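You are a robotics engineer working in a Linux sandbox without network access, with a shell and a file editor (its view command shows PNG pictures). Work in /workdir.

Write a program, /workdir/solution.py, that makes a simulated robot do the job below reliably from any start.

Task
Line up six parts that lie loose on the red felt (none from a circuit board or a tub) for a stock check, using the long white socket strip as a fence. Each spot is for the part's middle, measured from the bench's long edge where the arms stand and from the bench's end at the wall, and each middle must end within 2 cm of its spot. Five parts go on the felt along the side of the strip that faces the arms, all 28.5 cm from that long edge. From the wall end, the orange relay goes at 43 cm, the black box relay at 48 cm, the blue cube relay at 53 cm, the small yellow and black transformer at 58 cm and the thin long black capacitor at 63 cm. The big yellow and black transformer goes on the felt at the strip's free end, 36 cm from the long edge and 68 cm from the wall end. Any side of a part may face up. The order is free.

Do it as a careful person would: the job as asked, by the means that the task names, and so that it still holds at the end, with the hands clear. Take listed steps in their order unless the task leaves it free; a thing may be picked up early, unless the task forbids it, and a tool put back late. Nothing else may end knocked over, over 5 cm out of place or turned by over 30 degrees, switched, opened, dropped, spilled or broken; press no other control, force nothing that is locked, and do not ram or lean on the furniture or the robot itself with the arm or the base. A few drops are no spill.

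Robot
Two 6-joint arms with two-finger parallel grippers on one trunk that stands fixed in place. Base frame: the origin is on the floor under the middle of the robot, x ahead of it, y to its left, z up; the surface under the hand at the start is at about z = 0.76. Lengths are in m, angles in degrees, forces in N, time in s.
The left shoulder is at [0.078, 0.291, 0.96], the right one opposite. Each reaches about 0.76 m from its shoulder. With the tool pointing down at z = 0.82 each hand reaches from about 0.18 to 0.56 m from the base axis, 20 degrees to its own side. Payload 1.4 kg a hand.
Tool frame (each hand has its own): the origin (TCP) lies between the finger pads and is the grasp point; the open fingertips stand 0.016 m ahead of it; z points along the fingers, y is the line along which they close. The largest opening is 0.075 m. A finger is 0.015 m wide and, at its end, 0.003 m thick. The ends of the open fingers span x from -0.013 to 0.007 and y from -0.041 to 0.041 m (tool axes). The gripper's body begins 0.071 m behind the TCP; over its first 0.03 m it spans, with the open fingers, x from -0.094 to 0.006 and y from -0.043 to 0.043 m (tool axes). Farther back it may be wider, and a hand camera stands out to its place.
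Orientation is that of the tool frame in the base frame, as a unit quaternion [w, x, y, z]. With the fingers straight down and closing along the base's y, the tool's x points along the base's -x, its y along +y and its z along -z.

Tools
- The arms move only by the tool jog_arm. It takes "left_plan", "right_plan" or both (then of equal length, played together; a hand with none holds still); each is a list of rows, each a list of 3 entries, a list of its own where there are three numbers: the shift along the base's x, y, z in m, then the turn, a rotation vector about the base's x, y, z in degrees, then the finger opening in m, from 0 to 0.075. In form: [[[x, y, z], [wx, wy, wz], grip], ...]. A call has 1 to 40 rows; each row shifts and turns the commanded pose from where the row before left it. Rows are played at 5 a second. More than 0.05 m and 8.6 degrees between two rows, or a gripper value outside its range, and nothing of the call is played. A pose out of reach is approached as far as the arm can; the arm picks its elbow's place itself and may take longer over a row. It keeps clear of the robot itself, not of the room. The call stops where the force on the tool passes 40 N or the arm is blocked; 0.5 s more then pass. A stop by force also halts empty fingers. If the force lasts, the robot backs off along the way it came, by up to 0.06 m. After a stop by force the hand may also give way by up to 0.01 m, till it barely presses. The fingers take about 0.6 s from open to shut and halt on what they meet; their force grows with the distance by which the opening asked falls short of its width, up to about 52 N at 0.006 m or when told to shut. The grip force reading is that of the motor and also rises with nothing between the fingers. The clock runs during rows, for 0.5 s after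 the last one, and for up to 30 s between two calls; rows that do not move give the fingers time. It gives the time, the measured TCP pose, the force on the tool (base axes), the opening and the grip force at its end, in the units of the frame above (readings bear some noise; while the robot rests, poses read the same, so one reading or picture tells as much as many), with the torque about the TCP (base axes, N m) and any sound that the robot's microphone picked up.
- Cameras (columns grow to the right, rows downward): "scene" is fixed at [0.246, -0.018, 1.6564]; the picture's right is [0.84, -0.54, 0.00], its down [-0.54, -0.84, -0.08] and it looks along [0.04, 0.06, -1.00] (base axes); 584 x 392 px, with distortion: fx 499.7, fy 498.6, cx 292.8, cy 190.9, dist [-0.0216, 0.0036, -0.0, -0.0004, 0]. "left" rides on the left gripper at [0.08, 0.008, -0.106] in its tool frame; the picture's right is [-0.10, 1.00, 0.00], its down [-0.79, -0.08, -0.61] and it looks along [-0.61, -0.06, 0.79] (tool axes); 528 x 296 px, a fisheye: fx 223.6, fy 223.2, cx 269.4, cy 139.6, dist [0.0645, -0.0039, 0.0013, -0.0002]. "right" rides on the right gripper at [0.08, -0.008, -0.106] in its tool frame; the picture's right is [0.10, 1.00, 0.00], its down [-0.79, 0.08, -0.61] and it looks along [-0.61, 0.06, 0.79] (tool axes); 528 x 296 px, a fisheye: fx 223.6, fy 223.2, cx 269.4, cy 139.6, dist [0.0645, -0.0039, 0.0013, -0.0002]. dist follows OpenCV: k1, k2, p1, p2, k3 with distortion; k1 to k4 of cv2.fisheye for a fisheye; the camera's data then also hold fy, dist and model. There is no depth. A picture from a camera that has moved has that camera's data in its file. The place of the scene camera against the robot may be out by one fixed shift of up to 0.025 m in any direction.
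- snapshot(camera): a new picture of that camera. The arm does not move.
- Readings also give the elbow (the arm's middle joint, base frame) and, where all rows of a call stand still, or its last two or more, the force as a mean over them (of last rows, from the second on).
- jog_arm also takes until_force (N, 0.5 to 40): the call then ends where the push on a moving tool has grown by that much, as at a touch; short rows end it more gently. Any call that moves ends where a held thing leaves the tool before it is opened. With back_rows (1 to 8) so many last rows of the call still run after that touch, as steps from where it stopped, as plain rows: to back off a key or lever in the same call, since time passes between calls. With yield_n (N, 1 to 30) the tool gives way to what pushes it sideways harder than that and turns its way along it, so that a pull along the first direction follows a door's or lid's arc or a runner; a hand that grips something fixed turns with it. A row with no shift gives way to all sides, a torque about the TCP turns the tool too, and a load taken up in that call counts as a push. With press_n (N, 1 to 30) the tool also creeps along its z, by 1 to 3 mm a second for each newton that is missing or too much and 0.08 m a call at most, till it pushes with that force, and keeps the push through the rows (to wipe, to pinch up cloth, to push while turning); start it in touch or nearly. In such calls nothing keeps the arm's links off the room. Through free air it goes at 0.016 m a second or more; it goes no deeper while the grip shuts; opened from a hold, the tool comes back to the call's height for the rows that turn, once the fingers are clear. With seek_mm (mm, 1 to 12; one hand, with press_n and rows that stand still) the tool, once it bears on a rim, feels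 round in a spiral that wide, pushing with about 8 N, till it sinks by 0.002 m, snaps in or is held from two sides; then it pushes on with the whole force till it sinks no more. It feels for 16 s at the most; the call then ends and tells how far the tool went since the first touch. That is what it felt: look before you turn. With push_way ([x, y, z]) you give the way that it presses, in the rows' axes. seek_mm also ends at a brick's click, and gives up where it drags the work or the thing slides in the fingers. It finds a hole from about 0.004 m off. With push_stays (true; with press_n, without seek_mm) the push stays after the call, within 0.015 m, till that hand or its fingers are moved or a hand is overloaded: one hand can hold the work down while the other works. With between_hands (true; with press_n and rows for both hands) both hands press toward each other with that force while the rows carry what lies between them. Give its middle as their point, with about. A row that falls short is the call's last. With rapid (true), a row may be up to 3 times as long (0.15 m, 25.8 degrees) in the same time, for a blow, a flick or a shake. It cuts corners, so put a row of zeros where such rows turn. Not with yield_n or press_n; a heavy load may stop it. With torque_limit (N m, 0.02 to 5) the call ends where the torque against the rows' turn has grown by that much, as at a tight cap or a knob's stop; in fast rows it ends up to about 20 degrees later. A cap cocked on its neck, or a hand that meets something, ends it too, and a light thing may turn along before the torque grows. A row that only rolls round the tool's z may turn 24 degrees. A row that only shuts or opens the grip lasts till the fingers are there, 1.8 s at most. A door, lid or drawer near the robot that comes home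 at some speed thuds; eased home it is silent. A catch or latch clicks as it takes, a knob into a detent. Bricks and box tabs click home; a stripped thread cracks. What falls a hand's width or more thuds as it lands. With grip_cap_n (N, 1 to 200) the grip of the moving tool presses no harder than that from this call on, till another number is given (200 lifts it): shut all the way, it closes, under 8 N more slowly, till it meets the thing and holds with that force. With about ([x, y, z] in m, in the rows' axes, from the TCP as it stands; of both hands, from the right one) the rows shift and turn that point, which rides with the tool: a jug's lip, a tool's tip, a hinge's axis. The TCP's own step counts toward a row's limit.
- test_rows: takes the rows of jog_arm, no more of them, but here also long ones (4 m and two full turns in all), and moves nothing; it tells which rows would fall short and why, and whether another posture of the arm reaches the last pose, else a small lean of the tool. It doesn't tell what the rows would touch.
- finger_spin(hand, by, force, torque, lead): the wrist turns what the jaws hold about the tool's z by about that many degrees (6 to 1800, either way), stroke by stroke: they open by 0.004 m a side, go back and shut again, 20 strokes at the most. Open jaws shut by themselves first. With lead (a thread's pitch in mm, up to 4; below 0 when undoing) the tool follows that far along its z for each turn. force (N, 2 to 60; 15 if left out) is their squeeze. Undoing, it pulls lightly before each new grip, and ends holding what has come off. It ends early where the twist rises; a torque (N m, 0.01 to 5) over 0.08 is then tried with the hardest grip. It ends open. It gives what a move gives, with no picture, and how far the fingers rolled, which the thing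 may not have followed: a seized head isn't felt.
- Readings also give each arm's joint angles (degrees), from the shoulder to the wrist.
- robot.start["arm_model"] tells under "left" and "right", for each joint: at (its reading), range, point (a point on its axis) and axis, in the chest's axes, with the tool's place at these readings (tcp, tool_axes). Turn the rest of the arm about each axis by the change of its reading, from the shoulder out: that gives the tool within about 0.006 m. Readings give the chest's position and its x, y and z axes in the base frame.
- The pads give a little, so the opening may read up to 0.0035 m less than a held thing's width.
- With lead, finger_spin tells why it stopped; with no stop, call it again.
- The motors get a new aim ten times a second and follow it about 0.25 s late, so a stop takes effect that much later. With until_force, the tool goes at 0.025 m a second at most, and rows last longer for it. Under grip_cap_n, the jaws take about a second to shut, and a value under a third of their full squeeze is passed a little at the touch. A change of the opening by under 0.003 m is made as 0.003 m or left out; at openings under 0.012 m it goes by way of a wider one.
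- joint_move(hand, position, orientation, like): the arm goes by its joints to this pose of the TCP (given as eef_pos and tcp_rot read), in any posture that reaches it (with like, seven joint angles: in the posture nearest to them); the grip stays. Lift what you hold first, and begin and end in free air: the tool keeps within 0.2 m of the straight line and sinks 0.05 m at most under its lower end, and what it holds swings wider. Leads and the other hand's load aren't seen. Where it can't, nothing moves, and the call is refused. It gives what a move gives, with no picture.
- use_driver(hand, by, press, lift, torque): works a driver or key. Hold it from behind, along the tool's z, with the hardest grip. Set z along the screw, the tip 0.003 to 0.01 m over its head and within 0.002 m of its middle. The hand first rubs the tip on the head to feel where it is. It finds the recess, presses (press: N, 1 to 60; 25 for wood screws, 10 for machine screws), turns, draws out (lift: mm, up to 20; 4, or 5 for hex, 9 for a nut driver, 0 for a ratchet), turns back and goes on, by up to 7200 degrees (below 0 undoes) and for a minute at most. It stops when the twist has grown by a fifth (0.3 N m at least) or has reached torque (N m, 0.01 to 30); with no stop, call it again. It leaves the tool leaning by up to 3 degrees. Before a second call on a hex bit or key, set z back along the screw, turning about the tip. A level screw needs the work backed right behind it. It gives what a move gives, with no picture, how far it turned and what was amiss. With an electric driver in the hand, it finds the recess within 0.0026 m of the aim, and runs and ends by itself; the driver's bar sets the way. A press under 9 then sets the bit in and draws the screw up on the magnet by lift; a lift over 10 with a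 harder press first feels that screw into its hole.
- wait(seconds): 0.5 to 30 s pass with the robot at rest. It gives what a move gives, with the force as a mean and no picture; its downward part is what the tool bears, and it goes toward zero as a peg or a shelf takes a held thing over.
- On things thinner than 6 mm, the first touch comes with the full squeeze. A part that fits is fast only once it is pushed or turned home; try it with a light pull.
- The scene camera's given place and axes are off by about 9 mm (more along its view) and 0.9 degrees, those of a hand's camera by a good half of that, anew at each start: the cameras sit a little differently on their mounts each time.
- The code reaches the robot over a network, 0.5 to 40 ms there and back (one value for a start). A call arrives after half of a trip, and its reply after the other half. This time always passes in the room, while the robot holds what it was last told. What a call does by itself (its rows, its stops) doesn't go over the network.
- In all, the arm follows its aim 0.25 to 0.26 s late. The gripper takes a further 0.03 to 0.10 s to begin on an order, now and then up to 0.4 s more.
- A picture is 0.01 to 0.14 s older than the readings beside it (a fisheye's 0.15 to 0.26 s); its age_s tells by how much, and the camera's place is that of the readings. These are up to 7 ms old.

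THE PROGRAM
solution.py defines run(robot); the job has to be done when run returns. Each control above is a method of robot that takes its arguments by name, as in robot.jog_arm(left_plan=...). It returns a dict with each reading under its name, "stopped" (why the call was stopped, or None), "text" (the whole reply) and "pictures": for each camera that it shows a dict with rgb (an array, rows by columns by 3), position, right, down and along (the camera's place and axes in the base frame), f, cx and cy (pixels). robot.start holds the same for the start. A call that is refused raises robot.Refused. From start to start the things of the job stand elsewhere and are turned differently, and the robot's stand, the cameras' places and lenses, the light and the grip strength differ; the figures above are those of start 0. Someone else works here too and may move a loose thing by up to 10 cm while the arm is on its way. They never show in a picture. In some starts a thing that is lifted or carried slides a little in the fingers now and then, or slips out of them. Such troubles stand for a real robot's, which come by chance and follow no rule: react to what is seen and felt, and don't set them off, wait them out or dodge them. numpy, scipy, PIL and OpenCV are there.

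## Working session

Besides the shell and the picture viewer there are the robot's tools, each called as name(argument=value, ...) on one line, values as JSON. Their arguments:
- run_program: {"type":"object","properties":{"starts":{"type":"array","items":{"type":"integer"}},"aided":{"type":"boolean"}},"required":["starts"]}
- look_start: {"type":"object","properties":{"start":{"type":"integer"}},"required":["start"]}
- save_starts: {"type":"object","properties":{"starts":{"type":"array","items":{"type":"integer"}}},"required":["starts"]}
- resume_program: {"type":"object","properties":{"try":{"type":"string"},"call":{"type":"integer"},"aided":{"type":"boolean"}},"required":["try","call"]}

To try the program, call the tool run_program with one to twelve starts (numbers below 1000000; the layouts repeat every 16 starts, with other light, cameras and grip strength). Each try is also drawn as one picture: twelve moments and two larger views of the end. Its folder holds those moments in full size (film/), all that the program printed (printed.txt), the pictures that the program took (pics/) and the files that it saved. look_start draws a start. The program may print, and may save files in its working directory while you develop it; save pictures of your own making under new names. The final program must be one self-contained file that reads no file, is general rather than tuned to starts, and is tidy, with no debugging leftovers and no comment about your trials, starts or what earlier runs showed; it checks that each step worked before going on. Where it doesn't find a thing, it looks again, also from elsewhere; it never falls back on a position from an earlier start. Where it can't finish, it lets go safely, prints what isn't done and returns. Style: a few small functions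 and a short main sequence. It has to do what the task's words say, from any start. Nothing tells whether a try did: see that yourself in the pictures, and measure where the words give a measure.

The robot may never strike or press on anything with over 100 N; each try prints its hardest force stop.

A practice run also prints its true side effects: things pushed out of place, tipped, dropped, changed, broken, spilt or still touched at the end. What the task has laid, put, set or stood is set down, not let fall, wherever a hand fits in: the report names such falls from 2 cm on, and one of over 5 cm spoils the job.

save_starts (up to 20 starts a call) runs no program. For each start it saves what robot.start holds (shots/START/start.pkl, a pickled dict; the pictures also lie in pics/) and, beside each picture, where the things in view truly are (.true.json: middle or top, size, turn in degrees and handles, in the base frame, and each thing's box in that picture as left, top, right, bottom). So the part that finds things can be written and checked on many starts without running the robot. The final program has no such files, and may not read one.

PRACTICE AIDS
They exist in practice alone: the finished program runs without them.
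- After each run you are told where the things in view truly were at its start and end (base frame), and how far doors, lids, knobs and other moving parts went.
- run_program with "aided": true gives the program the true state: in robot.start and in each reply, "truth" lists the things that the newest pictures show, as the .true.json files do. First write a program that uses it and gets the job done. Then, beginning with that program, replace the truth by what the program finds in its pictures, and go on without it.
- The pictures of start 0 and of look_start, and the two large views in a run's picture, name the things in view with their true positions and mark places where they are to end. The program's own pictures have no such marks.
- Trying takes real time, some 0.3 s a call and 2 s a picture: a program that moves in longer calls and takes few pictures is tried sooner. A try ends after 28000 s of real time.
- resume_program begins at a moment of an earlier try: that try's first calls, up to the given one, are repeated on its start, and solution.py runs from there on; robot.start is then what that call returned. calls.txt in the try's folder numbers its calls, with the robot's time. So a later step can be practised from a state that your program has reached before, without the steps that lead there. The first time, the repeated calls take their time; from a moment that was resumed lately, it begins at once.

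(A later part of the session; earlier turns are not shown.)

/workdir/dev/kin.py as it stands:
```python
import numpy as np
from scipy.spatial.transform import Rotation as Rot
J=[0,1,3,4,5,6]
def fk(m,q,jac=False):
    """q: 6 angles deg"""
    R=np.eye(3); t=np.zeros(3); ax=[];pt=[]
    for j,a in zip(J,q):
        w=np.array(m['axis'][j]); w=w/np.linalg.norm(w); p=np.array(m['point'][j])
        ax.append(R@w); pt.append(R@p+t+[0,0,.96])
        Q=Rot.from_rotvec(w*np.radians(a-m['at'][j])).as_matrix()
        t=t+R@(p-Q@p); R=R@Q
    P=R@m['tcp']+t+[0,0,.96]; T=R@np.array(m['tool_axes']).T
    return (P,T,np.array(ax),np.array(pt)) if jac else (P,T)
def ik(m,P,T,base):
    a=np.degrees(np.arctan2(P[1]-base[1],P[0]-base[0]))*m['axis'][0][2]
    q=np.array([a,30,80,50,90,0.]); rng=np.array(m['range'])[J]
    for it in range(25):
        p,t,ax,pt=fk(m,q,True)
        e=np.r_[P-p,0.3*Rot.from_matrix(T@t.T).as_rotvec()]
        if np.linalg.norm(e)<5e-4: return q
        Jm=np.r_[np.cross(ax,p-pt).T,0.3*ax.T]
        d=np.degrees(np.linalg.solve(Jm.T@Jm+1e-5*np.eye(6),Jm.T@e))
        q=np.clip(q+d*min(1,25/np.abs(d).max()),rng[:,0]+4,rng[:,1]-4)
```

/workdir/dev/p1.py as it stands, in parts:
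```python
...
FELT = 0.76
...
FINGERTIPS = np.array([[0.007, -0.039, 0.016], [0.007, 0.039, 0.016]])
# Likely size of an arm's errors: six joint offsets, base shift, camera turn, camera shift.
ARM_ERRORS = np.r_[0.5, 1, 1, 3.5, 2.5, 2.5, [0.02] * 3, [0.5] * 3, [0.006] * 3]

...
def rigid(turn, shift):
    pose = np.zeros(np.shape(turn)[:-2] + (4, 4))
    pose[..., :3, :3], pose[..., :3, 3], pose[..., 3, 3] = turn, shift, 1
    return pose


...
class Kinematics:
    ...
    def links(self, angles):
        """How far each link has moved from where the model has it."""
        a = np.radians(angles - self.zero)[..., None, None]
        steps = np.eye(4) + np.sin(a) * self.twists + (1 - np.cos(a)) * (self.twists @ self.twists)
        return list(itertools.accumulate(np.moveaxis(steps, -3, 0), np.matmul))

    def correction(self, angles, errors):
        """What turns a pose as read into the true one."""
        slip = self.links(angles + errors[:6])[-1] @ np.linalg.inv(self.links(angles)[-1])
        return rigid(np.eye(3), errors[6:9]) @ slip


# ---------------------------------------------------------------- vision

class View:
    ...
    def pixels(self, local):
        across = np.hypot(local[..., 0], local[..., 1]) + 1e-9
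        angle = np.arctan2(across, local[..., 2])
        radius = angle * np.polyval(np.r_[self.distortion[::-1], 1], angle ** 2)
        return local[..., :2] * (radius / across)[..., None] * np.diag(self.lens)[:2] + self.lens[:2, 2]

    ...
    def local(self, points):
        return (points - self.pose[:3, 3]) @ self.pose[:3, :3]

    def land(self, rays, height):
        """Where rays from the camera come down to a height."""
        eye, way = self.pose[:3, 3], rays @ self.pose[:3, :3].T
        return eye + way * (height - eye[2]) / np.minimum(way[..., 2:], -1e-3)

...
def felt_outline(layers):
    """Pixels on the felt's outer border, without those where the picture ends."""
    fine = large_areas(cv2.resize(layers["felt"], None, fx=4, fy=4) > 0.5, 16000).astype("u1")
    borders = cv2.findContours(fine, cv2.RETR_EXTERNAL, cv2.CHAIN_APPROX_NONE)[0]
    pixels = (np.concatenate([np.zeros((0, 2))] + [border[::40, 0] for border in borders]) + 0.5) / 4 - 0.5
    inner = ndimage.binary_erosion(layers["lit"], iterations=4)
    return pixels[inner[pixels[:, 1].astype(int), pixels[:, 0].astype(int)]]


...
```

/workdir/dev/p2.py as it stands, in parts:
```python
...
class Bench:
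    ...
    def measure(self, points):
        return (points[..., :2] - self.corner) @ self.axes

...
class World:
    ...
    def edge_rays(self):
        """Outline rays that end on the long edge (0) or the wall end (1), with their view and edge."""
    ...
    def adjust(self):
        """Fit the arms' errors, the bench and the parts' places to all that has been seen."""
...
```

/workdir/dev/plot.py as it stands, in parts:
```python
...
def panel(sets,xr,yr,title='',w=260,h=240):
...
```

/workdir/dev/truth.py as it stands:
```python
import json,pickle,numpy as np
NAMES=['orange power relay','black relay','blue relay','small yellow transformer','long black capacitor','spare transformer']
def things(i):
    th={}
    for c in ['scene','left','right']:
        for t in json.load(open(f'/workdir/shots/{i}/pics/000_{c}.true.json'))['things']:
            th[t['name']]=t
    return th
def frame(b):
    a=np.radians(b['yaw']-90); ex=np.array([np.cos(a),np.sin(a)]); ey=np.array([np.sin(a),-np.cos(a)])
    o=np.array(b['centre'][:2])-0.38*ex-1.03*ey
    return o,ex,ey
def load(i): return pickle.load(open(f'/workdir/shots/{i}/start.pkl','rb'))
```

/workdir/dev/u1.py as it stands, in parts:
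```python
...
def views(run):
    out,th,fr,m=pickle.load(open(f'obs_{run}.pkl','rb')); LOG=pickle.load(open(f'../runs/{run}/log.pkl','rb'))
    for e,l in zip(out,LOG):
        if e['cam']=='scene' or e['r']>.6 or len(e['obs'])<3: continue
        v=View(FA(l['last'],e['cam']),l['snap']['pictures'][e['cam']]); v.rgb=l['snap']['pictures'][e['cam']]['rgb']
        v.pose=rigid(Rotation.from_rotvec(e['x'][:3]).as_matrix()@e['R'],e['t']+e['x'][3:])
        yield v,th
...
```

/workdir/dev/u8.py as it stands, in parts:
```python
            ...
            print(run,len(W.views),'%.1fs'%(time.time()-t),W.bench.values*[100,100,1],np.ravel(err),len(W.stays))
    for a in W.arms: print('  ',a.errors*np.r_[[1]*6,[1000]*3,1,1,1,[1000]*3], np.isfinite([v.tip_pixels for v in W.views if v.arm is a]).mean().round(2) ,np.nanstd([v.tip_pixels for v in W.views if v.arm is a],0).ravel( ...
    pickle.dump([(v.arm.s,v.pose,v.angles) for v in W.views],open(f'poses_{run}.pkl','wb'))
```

```bash
cd /workdir/dev; cat t4.py | head -30; python t5.py 003_start0 005_start4 005_start5 005_start12 005_start7 2>&1 | grep -v per-view | cut -c1-190
```

```text
import pickle,sys
from kin import *
from scipy.optimize import least_squares
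np.set_printoptions(precision=1,suppress=True,linewidth=190)
def basis(e,m,kind):
    s=e['cam']; q=np.array(e['last'][s+'_joint angles'])[J]; P,T,ax,pt=fk(m[s],q,True); t=e['t']
    jt=np.r_[ax.T,np.cross(ax,t-pt).T]   # 6x6 (rot,trans at camera)
    cols=[jt*np.radians(2.0)]
    cols.append(np.r_[T*np.radians(.5),np.zeros((3,3))]); cols.append(np.r_[np.zeros((3,3)),T*.004])
    masses=[(0.5*(pt[1]+pt[2]),.7,1),(0.5*(pt[2]+pt[3]),.6,2),(pt[3]*.5+pt[5]*.5,.5,3),(pt[5]*.6+P*.4,.8,5)]
    tau=np.array([sum(np.cross(c-pt[j],[0,0,-9.8*w])@ax[j] for c,w,k in masses if k>=j) for j in range(6)])
    if 'sag' in kind: cols.append(jt*tau*np.radians(.5))
    if 'sign' in kind: cols.append(jt*np.tanh(tau/.05)*np.radians(.5))
    if 'gain' in kind: cols.append(jt*np.radians(q-[30,30,80,50,90,0])*.02)
    if 'base' in kind: cols.append(np.r_[np.zeros((3,3)),np.eye(3)*.005]); cols.append(np.r_[np.eye(3),np.cross(np.eye(3),t-pt[0]).T]*np.radians(1))
    if 'tool' in kind: cols.append(np.r_[T,np.cross(T.T,t-P).T]*np.radians(2))
    return np.hstack(cols)
def resid(e,x,th,fr,off):
    R=Rot.from_rotvec(x[:3]).as_matrix()@e['R']; t=e['t']+x[3:]; r=[]
    for n,ray,z,d in e['obs']:
        c=np.r_[np.array(th[n]['centre'][:2])+off[n],z]; w=(c-t)@R; w/=np.linalg.norm(w)
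        r.append((w-ray)/(0.3/223+0.0004/d))
    for k,rays in e['lines']:
        nrm=np.cross(np.r_[fr[0],.76]-t,np.r_[fr[2-k],0]); nrm/=np.linalg.norm(nrm)
        r.append(rays[::4]@R.T@nrm*223/.5)
    return np.concatenate(r) if r else np.zeros(0)
if __name__=='__main__':
  for run in sys.argv[1:]:
    out,th,fr,m=pickle.load(open(f'obs_{run}.pkl','rb')); N=[n for n in th if any(o[0]==n for e in out for o in e['obs'])]
    for s in('left','right'):
003_start0 left 13 cost 270 dq [-0.2 -0.4  0.4  0.7  0.8 -0. ] shift [  2.7 -11.7  -7.6] mount [ 0.  -0.3 -0.1] [ 9.8  8.7 -5.3] off [-4.9 -0.6 -0.3 -1.  -1.6  0.3 -1.7  0.7 -0.2  0.1  1.7  
   tcp err first [ -2.7 -10.2  -6.7] mean [ 0.4 -7.1 -6.5] sd [1.5 1.4 0.5] max [ 2.7 10.3  7.7]
003_start0 right 9 cost 139 dq [ 0.2  2.6  0.5  3.2 -0.4  3.9] shift [29.9 -2.6 13.6] mount [ 0.2 -0.3  0.1] [ 2.4 -1.2  4.6] off [-2.1  0.4  1.7 -0.5  0.8  0.3  0.1 -0.2  1.8  0.2  4.2  0.8
   tcp err first [13.8 -3.4  4.3] mean [13.2 -7.9  0.3] sd [2.  6.5 3.7] max [15.7 14.   6.7]
005_start4 left 13 cost 92 dq [ 0.2 -0.6  0.4  7.   2.   0.9] shift [ 27.4  -1.5 -12.7] mount [-0.3  0.3  0.1] [  4.6  -3.1 -10.9] off [ 0.3 -0.6 -1.1 -0.6 -0.9  0.6 -1.   1.6 -0.5 -0.4  0. 
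   tcp err first [-1.8  8.5 -4.9] mean [ 0.8 14.4 -9.6] sd [3.1 4.  4.2] max [ 8.1 21.2 17.4]
005_start4 right 18 cost 274 dq [-0.   0.5 -0.1 -3.2  0.9 -1.9] shift [-13.9   0.6   1.2] mount [-0.3 -0.6 -0.1] [-0.7  0.3  4.8] off [ 1.8  0.1 -0.3  0.5 -0.5 -0.8  0.3  0.3 -0.2 -0.1  0.  
   tcp err first [-1.2  5.1 -3.4] mean [-1.1  6.9 -0.6] sd [1.7 1.2 1.3] max [6.  8.9 3.4]
005_start5 left 21 cost 157 dq [ 0.2 -0.1  0.6 -0.3  1.5  2.6] shift [ 2.7 -0.5  0.1] mount [-0.4 -0.2 -0.1] [-1.1  2.5  0.1] off [-0.   2.1 -1.  -1.6 -0.8  0.4 -0.3  0.8 -0.4 -0.7  0.6 -1.6
   tcp err first [ 3.3  0.8 -2.6] mean [ 1.8  1.8 -2. ] sd [0.9 0.7 0.5] max [3.3 3.6 2.7]
005_start5 right 14 cost 101 dq [-0.4  0.8 -0.2  3.9 -1.2  3.9] shift [14.4 -7.3 -5.6] mount [ 0.3 -0.4  0.2] [  8.9  -5.3 -16.7] off [ 0.7  3.  -0.5  0.3  0.2 -0.9  0.5  0.4 -0.1 -0.  -2.1 
   tcp err first [  1.  -10.   -5.3] mean [  1.1 -15.2  -8.6] sd [2.1 2.6 1.9] max [ 4.7 19.4 12.3]
005_start12 left 19 cost 158 dq [-0.1 -0.   0.6 -0.5 -0.9 -3.4] shift [ 2.  -0.6  0.5] mount [ 0.7 -0.3 -0. ] [  1.9   5.  -12.3] off [-0.5  2.3 -1.1 -0.9 -0.7  1.1 -0.5  1.4 -0.3 -0.1 -0.  
   tcp err first [ 0.7  0.3 -1.7] mean [ 1.9 -0.2 -2. ] sd [0.9 1.  0.3] max [3.7 2.  2.5]
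005_start12 right 20 cost 167 dq [ 0.2  0.9  0.1 -4.7 -0.1 -2.6] shift [-17.2  -1.6   5.3] mount [-0.4 -0.  -0.1] [-5.9  0.6  1.5] off [ 0.2  2.4 -0.5  0.1 -0.5 -0.4  0.3  0.3  0.2 -0.5 -0.1
   tcp err first [-1.6  7.6 -2.8] mean [-4.  11.3 -0.4] sd [2.6 1.6 1.8] max [ 7.7 13.6  3.4]
005_start7 right 19 cost 129 dq [-0.4  0.2  0.4  1.6 -2.4 -1.3] shift [ 9.4 -6.2  0.6] mount [ 0.1 -0.3 -0.1] [ 4.2  8.9 -6.6] off [ 0.6  3.1  0.1  1.1 -0.8 -0.1  0.4  0.2  0.1 -0.8  0.1 -2.
   tcp err first [ 1.8 -0.9 -0.4] mean [ 0.1 -4.6 -2.1] sd [0.8 1.4 1.3] max [1.8 6.6 5.6]
```

```bash
cd /workdir/dev; python - <<'E'
s=open('p1.py').read()
s=s.replace('''        """What turns a pose as read into the true one."""
        slip = self.links(angles + errors[:6])[-1] @ np.linalg.inv(self.links(angles)[-1])
        return rigid(np.eye(3), errors[6:9]) @ slip
''','''        """What turns a pose as read into the true one."""
        slip = self.links(angles + errors[:6])[-1] @ np.linalg.inv(self.links(angles)[-1])
        return rigid(np.eye(3), self.base_shift(errors)) @ slip

    def base_shift(self, errors):
        return errors[6:9] + (self.tool - self.links(self.zero + errors[:6])[-1] @ self.tool)[:3, 3]
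''').replace("[0.02] * 3","[0.008] * 3").replace("six joint offsets, base shift,","six joint offsets, tool shift at the start,")
open('p1.py','w').write(s)
s=open('u8.py').read()
s=s.replace("    for a in W.arms: print(","""    for k in range(2):
        W.adjust(); print('   again',W.bench.values*[100,100,1],((W.bench.measure(W.parts[2].stay.centre)-[(np.array(th[NAMES[2]]['centre'][:2])-o)@ex,(np.array(th[NAMES[2]]['centre'][:2])-o)@ey])*1000))
    from plot import *
    rays,rv,re=W.edge_rays(); P=np.array([W.bench.measure(W.views[k].land(r,FELT)) for r,k in zip(rays,rv)]); Dd=np.array([np.linalg.norm(W.views[k].local(W.views[k].land(r,FELT))) for r,k in zip(rays,rv)]); lf=np.array([W.views[k].arm.s=='left' for k in rv])
    IM.append(np.hstack([panel([(X[(re==e)&lf],P[(re==e)&lf,e]*1000,RED),(X[(re==e)&~lf],P[(re==e)&~lf,e]*1000,GREEN)],(0,1.2 if e==0 else .8),(-15,15),t+str(e),380,200) for e in(0,1) for X,t in((P[:,1-e],'along'),(Dd,'dist'))])); cv2.imwrite('t.png',np.vstack(IM))
    for a in W.arms: 
      if any(v.arm is a for v in W.views): print(""").replace("for run in sys.argv","IM=[]\nfor run in sys.argv")
open('u8.py','w').write(s)
E
python u8.py 003_start0 005_start4 005_start5 005_start12 005_start7
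```

```text
003_start0 6 0.6s [17.9 60.3  1.4] [-1.8  7.3  0.8  7.9 -0.6 10.2  0.9  9.6 -1.1  9.8 -0.7  9.7] 6
003_start0 13 0.9s [18.5 58.9  0.2] [-2.2 -7.8 -0.5 -4.2  0.1 -6.  -1.  -5.2 -1.1 -6.3 -1.1 -7. ] 6
003_start0 20 0.9s [18.8 59.6 -0.2] [-3.6 -0.3 -0.7 -0.5  0.2 -0.6 -0.1 -1.4  0.2 -1.9  2.4 -2.1] 6
   again [18.7 59.6 -0.2] [ 0.2 -0.9]
   again [18.7 59.5 -0.1] [ 0.3 -1.1]
   [ -0.7  -0.2   0.6   0.2   0.4  -1.   -1.3   4.4  -1.3  -0.7   0.8   0.2  -1.  -10.4  -5.9] 0.86 [2.  5.  0.1 0.2]
   [-0.7 -0.7  2.8  3.4  0.6  2.9  1.3 -4.4 -3.5  0.  -0.5  0.5  4.4 -0.6  2.6] 0.61 [0.1 0.1 0.  0.2]
005_start4 6 0.3s [26.1 61.2 -2. ] [ -2.9 -21.9  -7.  -25.9  -3.1 -22.3  -2.2 -24.4  -2.6 -23.8   2.5 -28.5] 6
005_start4 18 0.8s [23.8 62.5  0.1] [ 1.4 -7.3 -1.1 -9.4 -0.3 -8.1  0.2 -8.1 -0.1 -8.1  2.1 -8.2] 6
005_start4 30 1.6s [24.  63.1 -0.1] [ 1.1 -5.2  1.2 -3.9 -0.1 -2.9  0.8 -2.9  0.2 -2.9  2.8 -1.9] 10
   again [24.  63.1 -0.1] [-0.2 -2.6]
   again [24.  63.1 -0.1] [-0.1 -2.6]
   [ 0.  -0.1  0.5  6.9  2.2  0.6  0.9 -0.9  1.   0.2 -0.1 -0.2 -1.2 -3.4 -9. ] 0.7 [0.1 0.2 7.  9. ]
   [ 0.   0.3  0.6 -3.4  1.  -1.7 -0.9  0.9  0.8 -0.6  0.6  0.1 -1.7 -6.8  5.2] 0.37 [0.  0.1 0.6 3.5]
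005_start5 6 0.3s [19.5 60.3 -0.5] [ 0.3 -1.1  0.5  0.4 -0.6  3.6  1.6  2.5  0.5  3.3  4.6  3.1] 6
005_start5 18 0.9s [18.4 58.8  0.2] [-0.4 -8.2 -1.  -6.2 -0.8 -5.6 -0.6 -5.7 -0.7 -5.5 -0.4 -4.5] 6
005_start5 30 1.6s [18.2 58.9  0.3] [ 0.4 -7.4  0.1 -5.3 -0.6 -4.4  0.4 -4.6 -0.2 -4.5 -0.3 -3.1] 6
   again [18.3 58.8  0.3] [-0.7 -4.8]
   again [18.3 58.8  0.3] [-0.8 -4.9]
   [ 0.2  0.   1.1 -0.6  1.6  3.  -0.5  3.9  0.  -0.   0.   0.1  4.9 -1.3  2.8] 0.43 [0.1 0.2 0.1 0. ]
   [  0.2   0.8   0.6   3.7  -1.2   4.1   0.5  -3.9   0.5  -0.7  -0.4  -0.3  -3.5  -3.7 -16. ] 0.57 [15.8 12.1  0.1  0.2]
005_start12 6 0.3s [19.7 56.9 -0.5] [ -2.3 -19.1  -2.9 -18.   -1.8 -16.4  -2.7 -17.4  -2.6 -17.3  -4.5 -17.6] 6
005_start12 18 1.0s [18.7 58.   0.3] [-0.8 -8.7 -1.2 -7.2 -0.9 -6.5 -0.7 -6.4 -1.  -6.6 -0.9 -6. ] 6
005_start12 30 1.5s [18.7 58.   0.3] [-0.5 -8.8 -0.6 -7.1 -1.  -6.4 -0.2 -6.2 -0.8 -6.8 -1.1 -5.5] 6
   again [18.7 58.   0.3] [-1.  -6.4]
   again [18.7 58.   0.3] [-1.  -6.4]
   [-0.   0.1  1.2 -0.7 -0.9 -3.2  1.6 -4.1  1.3 -0.1 -0.5 -0.5  4.7  4.4 -7.9] 0.5 [6.4 4.8 0.1 0.1]
   [-0.   1.5  0.3 -5.1 -0.4 -3.1 -1.6  4.1  1.4  0.1  0.1  0.2  1.8  1.6  8.1] 0.67 [5.2 3.1 0.1 0.2]
005_start7 9 0.7s [ 75.3  27.7 -44.9] [ -1.8 -10.9  -0.5  -9.6  -0.6 -11.   -0.3  -9.8  -0.2 -10.6   2.1  -9.2] 6
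005_start7 15 1.0s [ 75.1  28.4 -44.4] [-1.3 -7.3  0.1 -5.2 -0.6 -6.1  0.7 -5.1  0.4 -5.1  2.4 -3.4] 6
   again [ 75.1  28.4 -44.4] [-0.6 -6.1]
   again [ 75.1  28.4 -44.4] [-0.6 -6.1]
   [ 0.   0.1  0.6  1.6 -2.5 -1.   0.  -0.   3.2 -0.4  0.3 -0.4  8.1 -1.9 -4.3] 0.77 [5.2 8.  0.1 0.1]
```

View /workdir/dev/t.png

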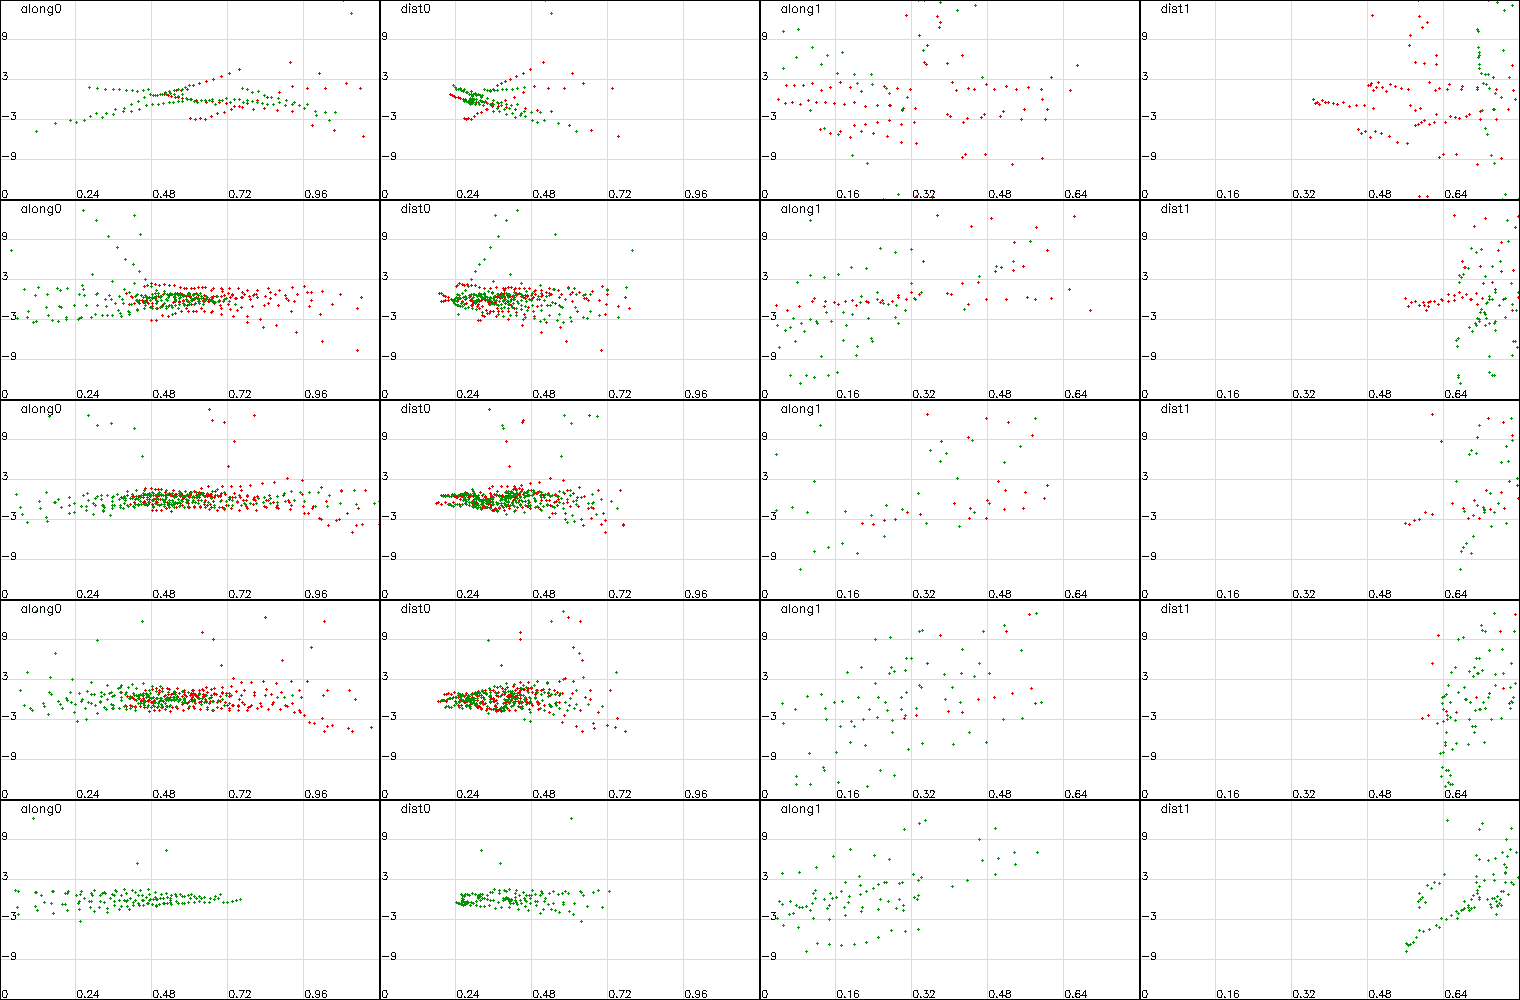

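```bash
cd /workdir/dev; sed -i 's/fx=4, fy=4) > 0.5, 16000)/fx=4, fy=4) > 0.3, 16000)/' p1.py; python u8.py 003_start0 005_start4 005_start5 005_start12 005_start7 | grep -v '^   '; grep right ../runs/005_start4/printed.txt | cut -c1-170 | tail -16; python - <<'E'
import pickle,cv2,numpy as np
LOG=pickle.load(open('../runs/005_start4/log.pkl','rb')); R=[e for e in LOG if e['cam']=='right']
for k in range(12,21): print(k,R[k]['cp'].round(3),R[k]['last']['time_s'],R[k]['last']['right_joint angles'],R[k]['snap']['pictures']['right']['age_s'])
cv2.imwrite('t.png',np.vstack([np.hstack([R[k]['snap']['pictures']['right']['rgb'][...,::-1] for k in r]) for r in ((14,15,16),(17,18,19))]))
E
```

```text
003_start0 6 0.6s [17.7 60.3  1.4] [-1.2  7.6  1.1  8.3 -0.2 10.1  1.1  9.8 -0.7  9.8 -0.2 10. ] 6
003_start0 13 0.9s [18.  58.9  0.7] [-1.5 -7.  -0.  -3.   0.6 -5.1 -0.7 -4.1 -0.8 -5.3 -0.8 -5.9] 6
003_start0 20 1.0s [19.1 59.9 -0.6] [-3.3  2.  -0.2  1.6  0.6  1.6  0.4  0.7  0.7  0.2  2.8 -0.2] 6
005_start4 6 0.4s [26.2 60.6 -2.3] [ -2.4 -26.8  -7.4 -30.6  -2.5 -27.5  -2.2 -29.8  -2.4 -29.3   2.  -34.4] 6
005_start4 18 0.9s [23.8 62.6  0.1] [ 1.9 -6.  -0.6 -8.   0.3 -6.8  0.7 -6.7  0.5 -6.8  2.6 -6.7] 6
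005_start4 30 2.6s [23.9 63.2 -0.1] [ 1.7 -3.1  1.7 -1.4  0.5 -1.1  1.3 -1.1  0.8 -1.   3.3  0. ] 10
005_start5 6 0.3s [19.2 59.9 -0.3] [ 1.  -5.8  1.  -4.2  0.1 -1.1  1.8 -2.2  0.8 -1.5  3.6 -1. ] 6
005_start5 18 0.9s [18.3 58.9  0.2] [ 0.3 -6.9 -0.3 -4.9 -0.  -4.1  0.3 -4.3  0.2 -4.1  0.6 -3. ] 6
005_start5 30 1.9s [18.1 59.2  0.3] [ 1.  -4.7  0.6 -2.6  0.  -1.7  1.  -2.   0.4 -1.8  0.5 -0.4] 6
005_start12 6 0.4s [19.8 57.3 -0.6] [ -1.2 -15.2  -1.4 -14.2  -1.  -12.1  -1.1 -13.3  -1.4 -12.9  -1.9 -12.8] 6
005_start12 18 0.9s [18.6 58.2  0.3] [ 0.  -7.1 -0.4 -5.5 -0.2 -4.9  0.1 -4.7 -0.2 -4.9  0.1 -4.1] 6
005_start12 30 1.6s [18.6 58.2  0.3] [ 0.2 -7.   0.  -5.4 -0.3 -4.6  0.5 -4.5 -0.1 -5.  -0.2 -3.6] 6
005_start7 9 0.6s [ 75.4  27.9 -44.9] [-1.3 -8.4  0.1 -7.   0.  -8.3  0.4 -7.2  0.4 -8.   2.8 -6.6] 6
005_start7 15 1.0s [ 75.2  28.5 -44.4] [-0.8 -5.5  0.6 -3.5  0.  -4.4  1.3 -3.4  1.  -3.4  3.1 -1.7] 6
 right t63.8 cmd [ 0.4185 -0.0474  0.97  ] err mm [ 0.5 -0.4  3.4] rot [ 0.4 -0.1 -0.1] F [-3.0, -3.1, -1.1] None [] 1.4s
 right t65.1 cmd [0.3747 0.0217 0.97  ] err mm [-0.1 -0.   3.4] rot [0.7 0.1 0.2] F [-4.8, -5.9, -3.6] None [] 1.3s
 right t66.7 cmd [0.3312 0.0714 0.92  ] err mm [ 1.1 -0.2 -2.5] rot [-0.3  0.4 -0.1] F [3.9, 5.9, 1.9] None [] 1.7s
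 right t69.1 cmd [ 0.4081 -0.0468  0.92  ] err mm [-0.3  1.7 -4.5] rot [-0.3  0.5 -0.2] F [3.5, 3.1, 0.6] None [] 1.9s
 right t70.7 cmd [ 0.4055 -0.0384  0.92  ] err mm [-1.6  1.8 -3.7] rot [-0.2  0.6  0.4] F [3.3, 2.6, 1.3] None [] 1.5s
 right t72.3 cmd [ 0.3793 -0.0132  0.92  ] err mm [ 0.7  0.4 -3.5] rot [-0.2  0.6  0.4] F [2.5, 2.5, 0.4] None [] 1.8s
 right t74.8 cmd [0.3739 0.1037 0.87  ] err mm [ 2.1 -1.1  4. ] rot [ 0.1 -0.3 -0.8] F [-4.9, -6.1, -0.4] None [] 2.0s
 right t77.8 cmd [0.276  0.0035 0.87  ] err mm [ 0.9  0.9 -2.3] rot [-0.   0.3  0. ] F [1.4, 4.9, 0.2] None [] 2.7s
 right t78.9 cmd [0.2899 0.0217 0.87  ] err mm [-0.6  0.4  1.1] rot [0.3 0.1 0.2] F [-0.8, -3.8, -0.4] None [] 1.0s
 right t80.6 cmd [0.3927 0.0209 0.87  ] err mm [-1.  -0.2  3.3] rot [ 0.4 -0.7 -0.3] F [-7.0, -7.2, -0.7] None [] 1.7s
 right t83.1 cmd [0.4474 0.0933 0.84  ] err mm [ -4.6  -4.5 -11.8] rot [-1.6  1.4 -0.5] F [2.2, 2.7, -0.9] None [] 2.3s
 right t84.7 cmd [0.3406 0.0685 0.84  ] err mm [-3.5 -4.5 -8.4] rot [-0.2  0.5  0.5] F [-2.4, -5.0, -2.7] None [] 1.7s
 right t86.4 cmd [0.4137 0.0285 0.84  ] err mm [-1.2  0.9  3.3] rot [ 0.3 -0.5 -0.2] F [-1.7, -2.7, 1.1] None [] 1.3s
 right t88.0 cmd [ 0.4264 -0.028   0.84  ] err mm [-1.7  2.2 -4.4] rot [-0.3  0.8  0.5] F [4.3, 3.5, -0.8] None [] 1.3s
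 right t90.7 cmd [ 0.4264 -0.028   0.97  ] err mm [ -2.2   1.3 -16.3] rot [ 2.2 -4.3 12.8] F [-0.2, 0.4, 0.9] None [] 2.3s
 right t93.8 cmd [ 0.2855 -0.3821  0.98  ] err mm [  1.9  -0.8 -21.1] rot [ 1.3 -3.7 12.2] F [5.1, 0.2, 1.0] None [] 2.0s
12 [ 0.379 -0.013  0.92 ] 72.3 [41.8, 33.1, 0.0, 75.4, 58.2, 94.2, 17.2] 0.174
13 [0.374 0.104 0.87 ] 74.8 [50.1, 48.8, 0.0, 59.4, 54.2, 74.9, -40.2] 0.173
14 [0.276 0.004 0.87 ] 77.8 [60.2, 15.0, 0.0, 115.4, 28.3, 113.3, 45.4] 0.159
15 [0.29  0.022 0.87 ] 78.9 [63.0, 18.8, 0.0, 111.3, 29.0, 122.3, 54.9] 0.167
16 [0.393 0.021 0.87 ] 80.6 [44.5, 38.5, 0.0, 76.8, 48.4, 98.2, 26.8] 0.152
17 [0.447 0.093 0.84 ] 83.1 [44.9, 73.6, 0.0, 21.8, 70.0, 81.6, -26.5] 0.172
18 [0.341 0.069 0.84 ] 84.7 [52.4, 38.0, 0.0, 88.1, 33.8, 87.5, -5.9] 0.156
19 [0.414 0.029 0.84 ] 86.4 [40.8, 43.7, 0.0, 75.3, 45.6, 72.3, -48.8] 0.175
20 [ 0.426 -0.028  0.84 ] 88.0 [35.2, 36.8, 0.0, 89.2, 34.4, 77.9, -29.3] 0.183
```

View /workdir/dev/t.png

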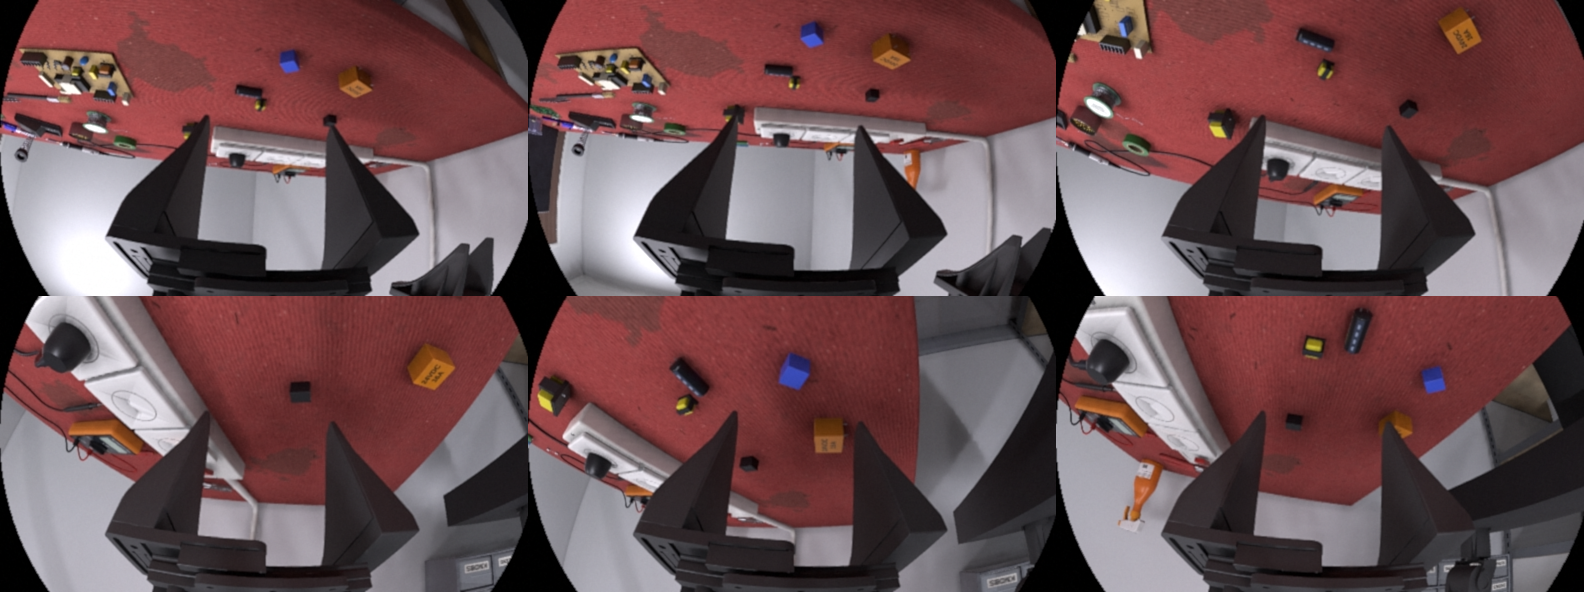

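```bash
cd /workdir/dev; cat > u9.py <<'E'
from u1 import *
X,Z=np.meshgrid(np.arange(-.05,.3,.0005),np.arange(1.0,.70,-.0005)); out=[]
for run in ['005_start4','005_start5']:
  acc=np.zeros(X.shape); n=0
  for v,th in views(run):
    g=v.rgb[...,1].astype('f4'); v.layers['g']=np.log(g+10)*v.layers['lit']; L=[]
    for y in np.arange(-.35,.36,.05):
        u=v.pixels(v.local(np.dstack([X,0*X+y,Z]))).astype('f4'); a=cv2.remap(v.layers['g'],u,None,cv2.INTER_LINEAR); a[a<2]=np.nan
        a=cv2.GaussianBlur(a,(0,0),2); L.append(np.hypot(*np.gradient(a)))
    L=np.array(L); ok=np.isfinite(L).sum(0)>=3; L=np.sort(np.nan_to_num(L,nan=9),0); m=np.take_along_axis(L,(np.isfinite(L)&(L<9)).sum(0)[None]//3,0)[0]
    acc+=np.where(ok,np.minimum(m,.012),0); n+=1
  im=cv2.applyColorMap((acc/acc.max()*255).astype('u1'),cv2.COLORMAP_JET)
  for x in np.arange(0,.3,.05): c=int((x+.05)/.0005); cv2.line(im,(c,0),(c,10),(255,255,255)); cv2.putText(im,'%.2f'%x,(c,22),0,.45,(255,255,255))
  for z in np.arange(.72,1,.02): r=int((1-z)/.0005); cv2.line(im,(0,r),(10,r),(255,255,255)); cv2.putText(im,'%.2f'%z,(12,r+4),0,.45,(255,255,255))
  out.append(im)
cv2.imwrite('t.png',np.hstack(out))
E
python u9.py
```

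```text
(no output)
```

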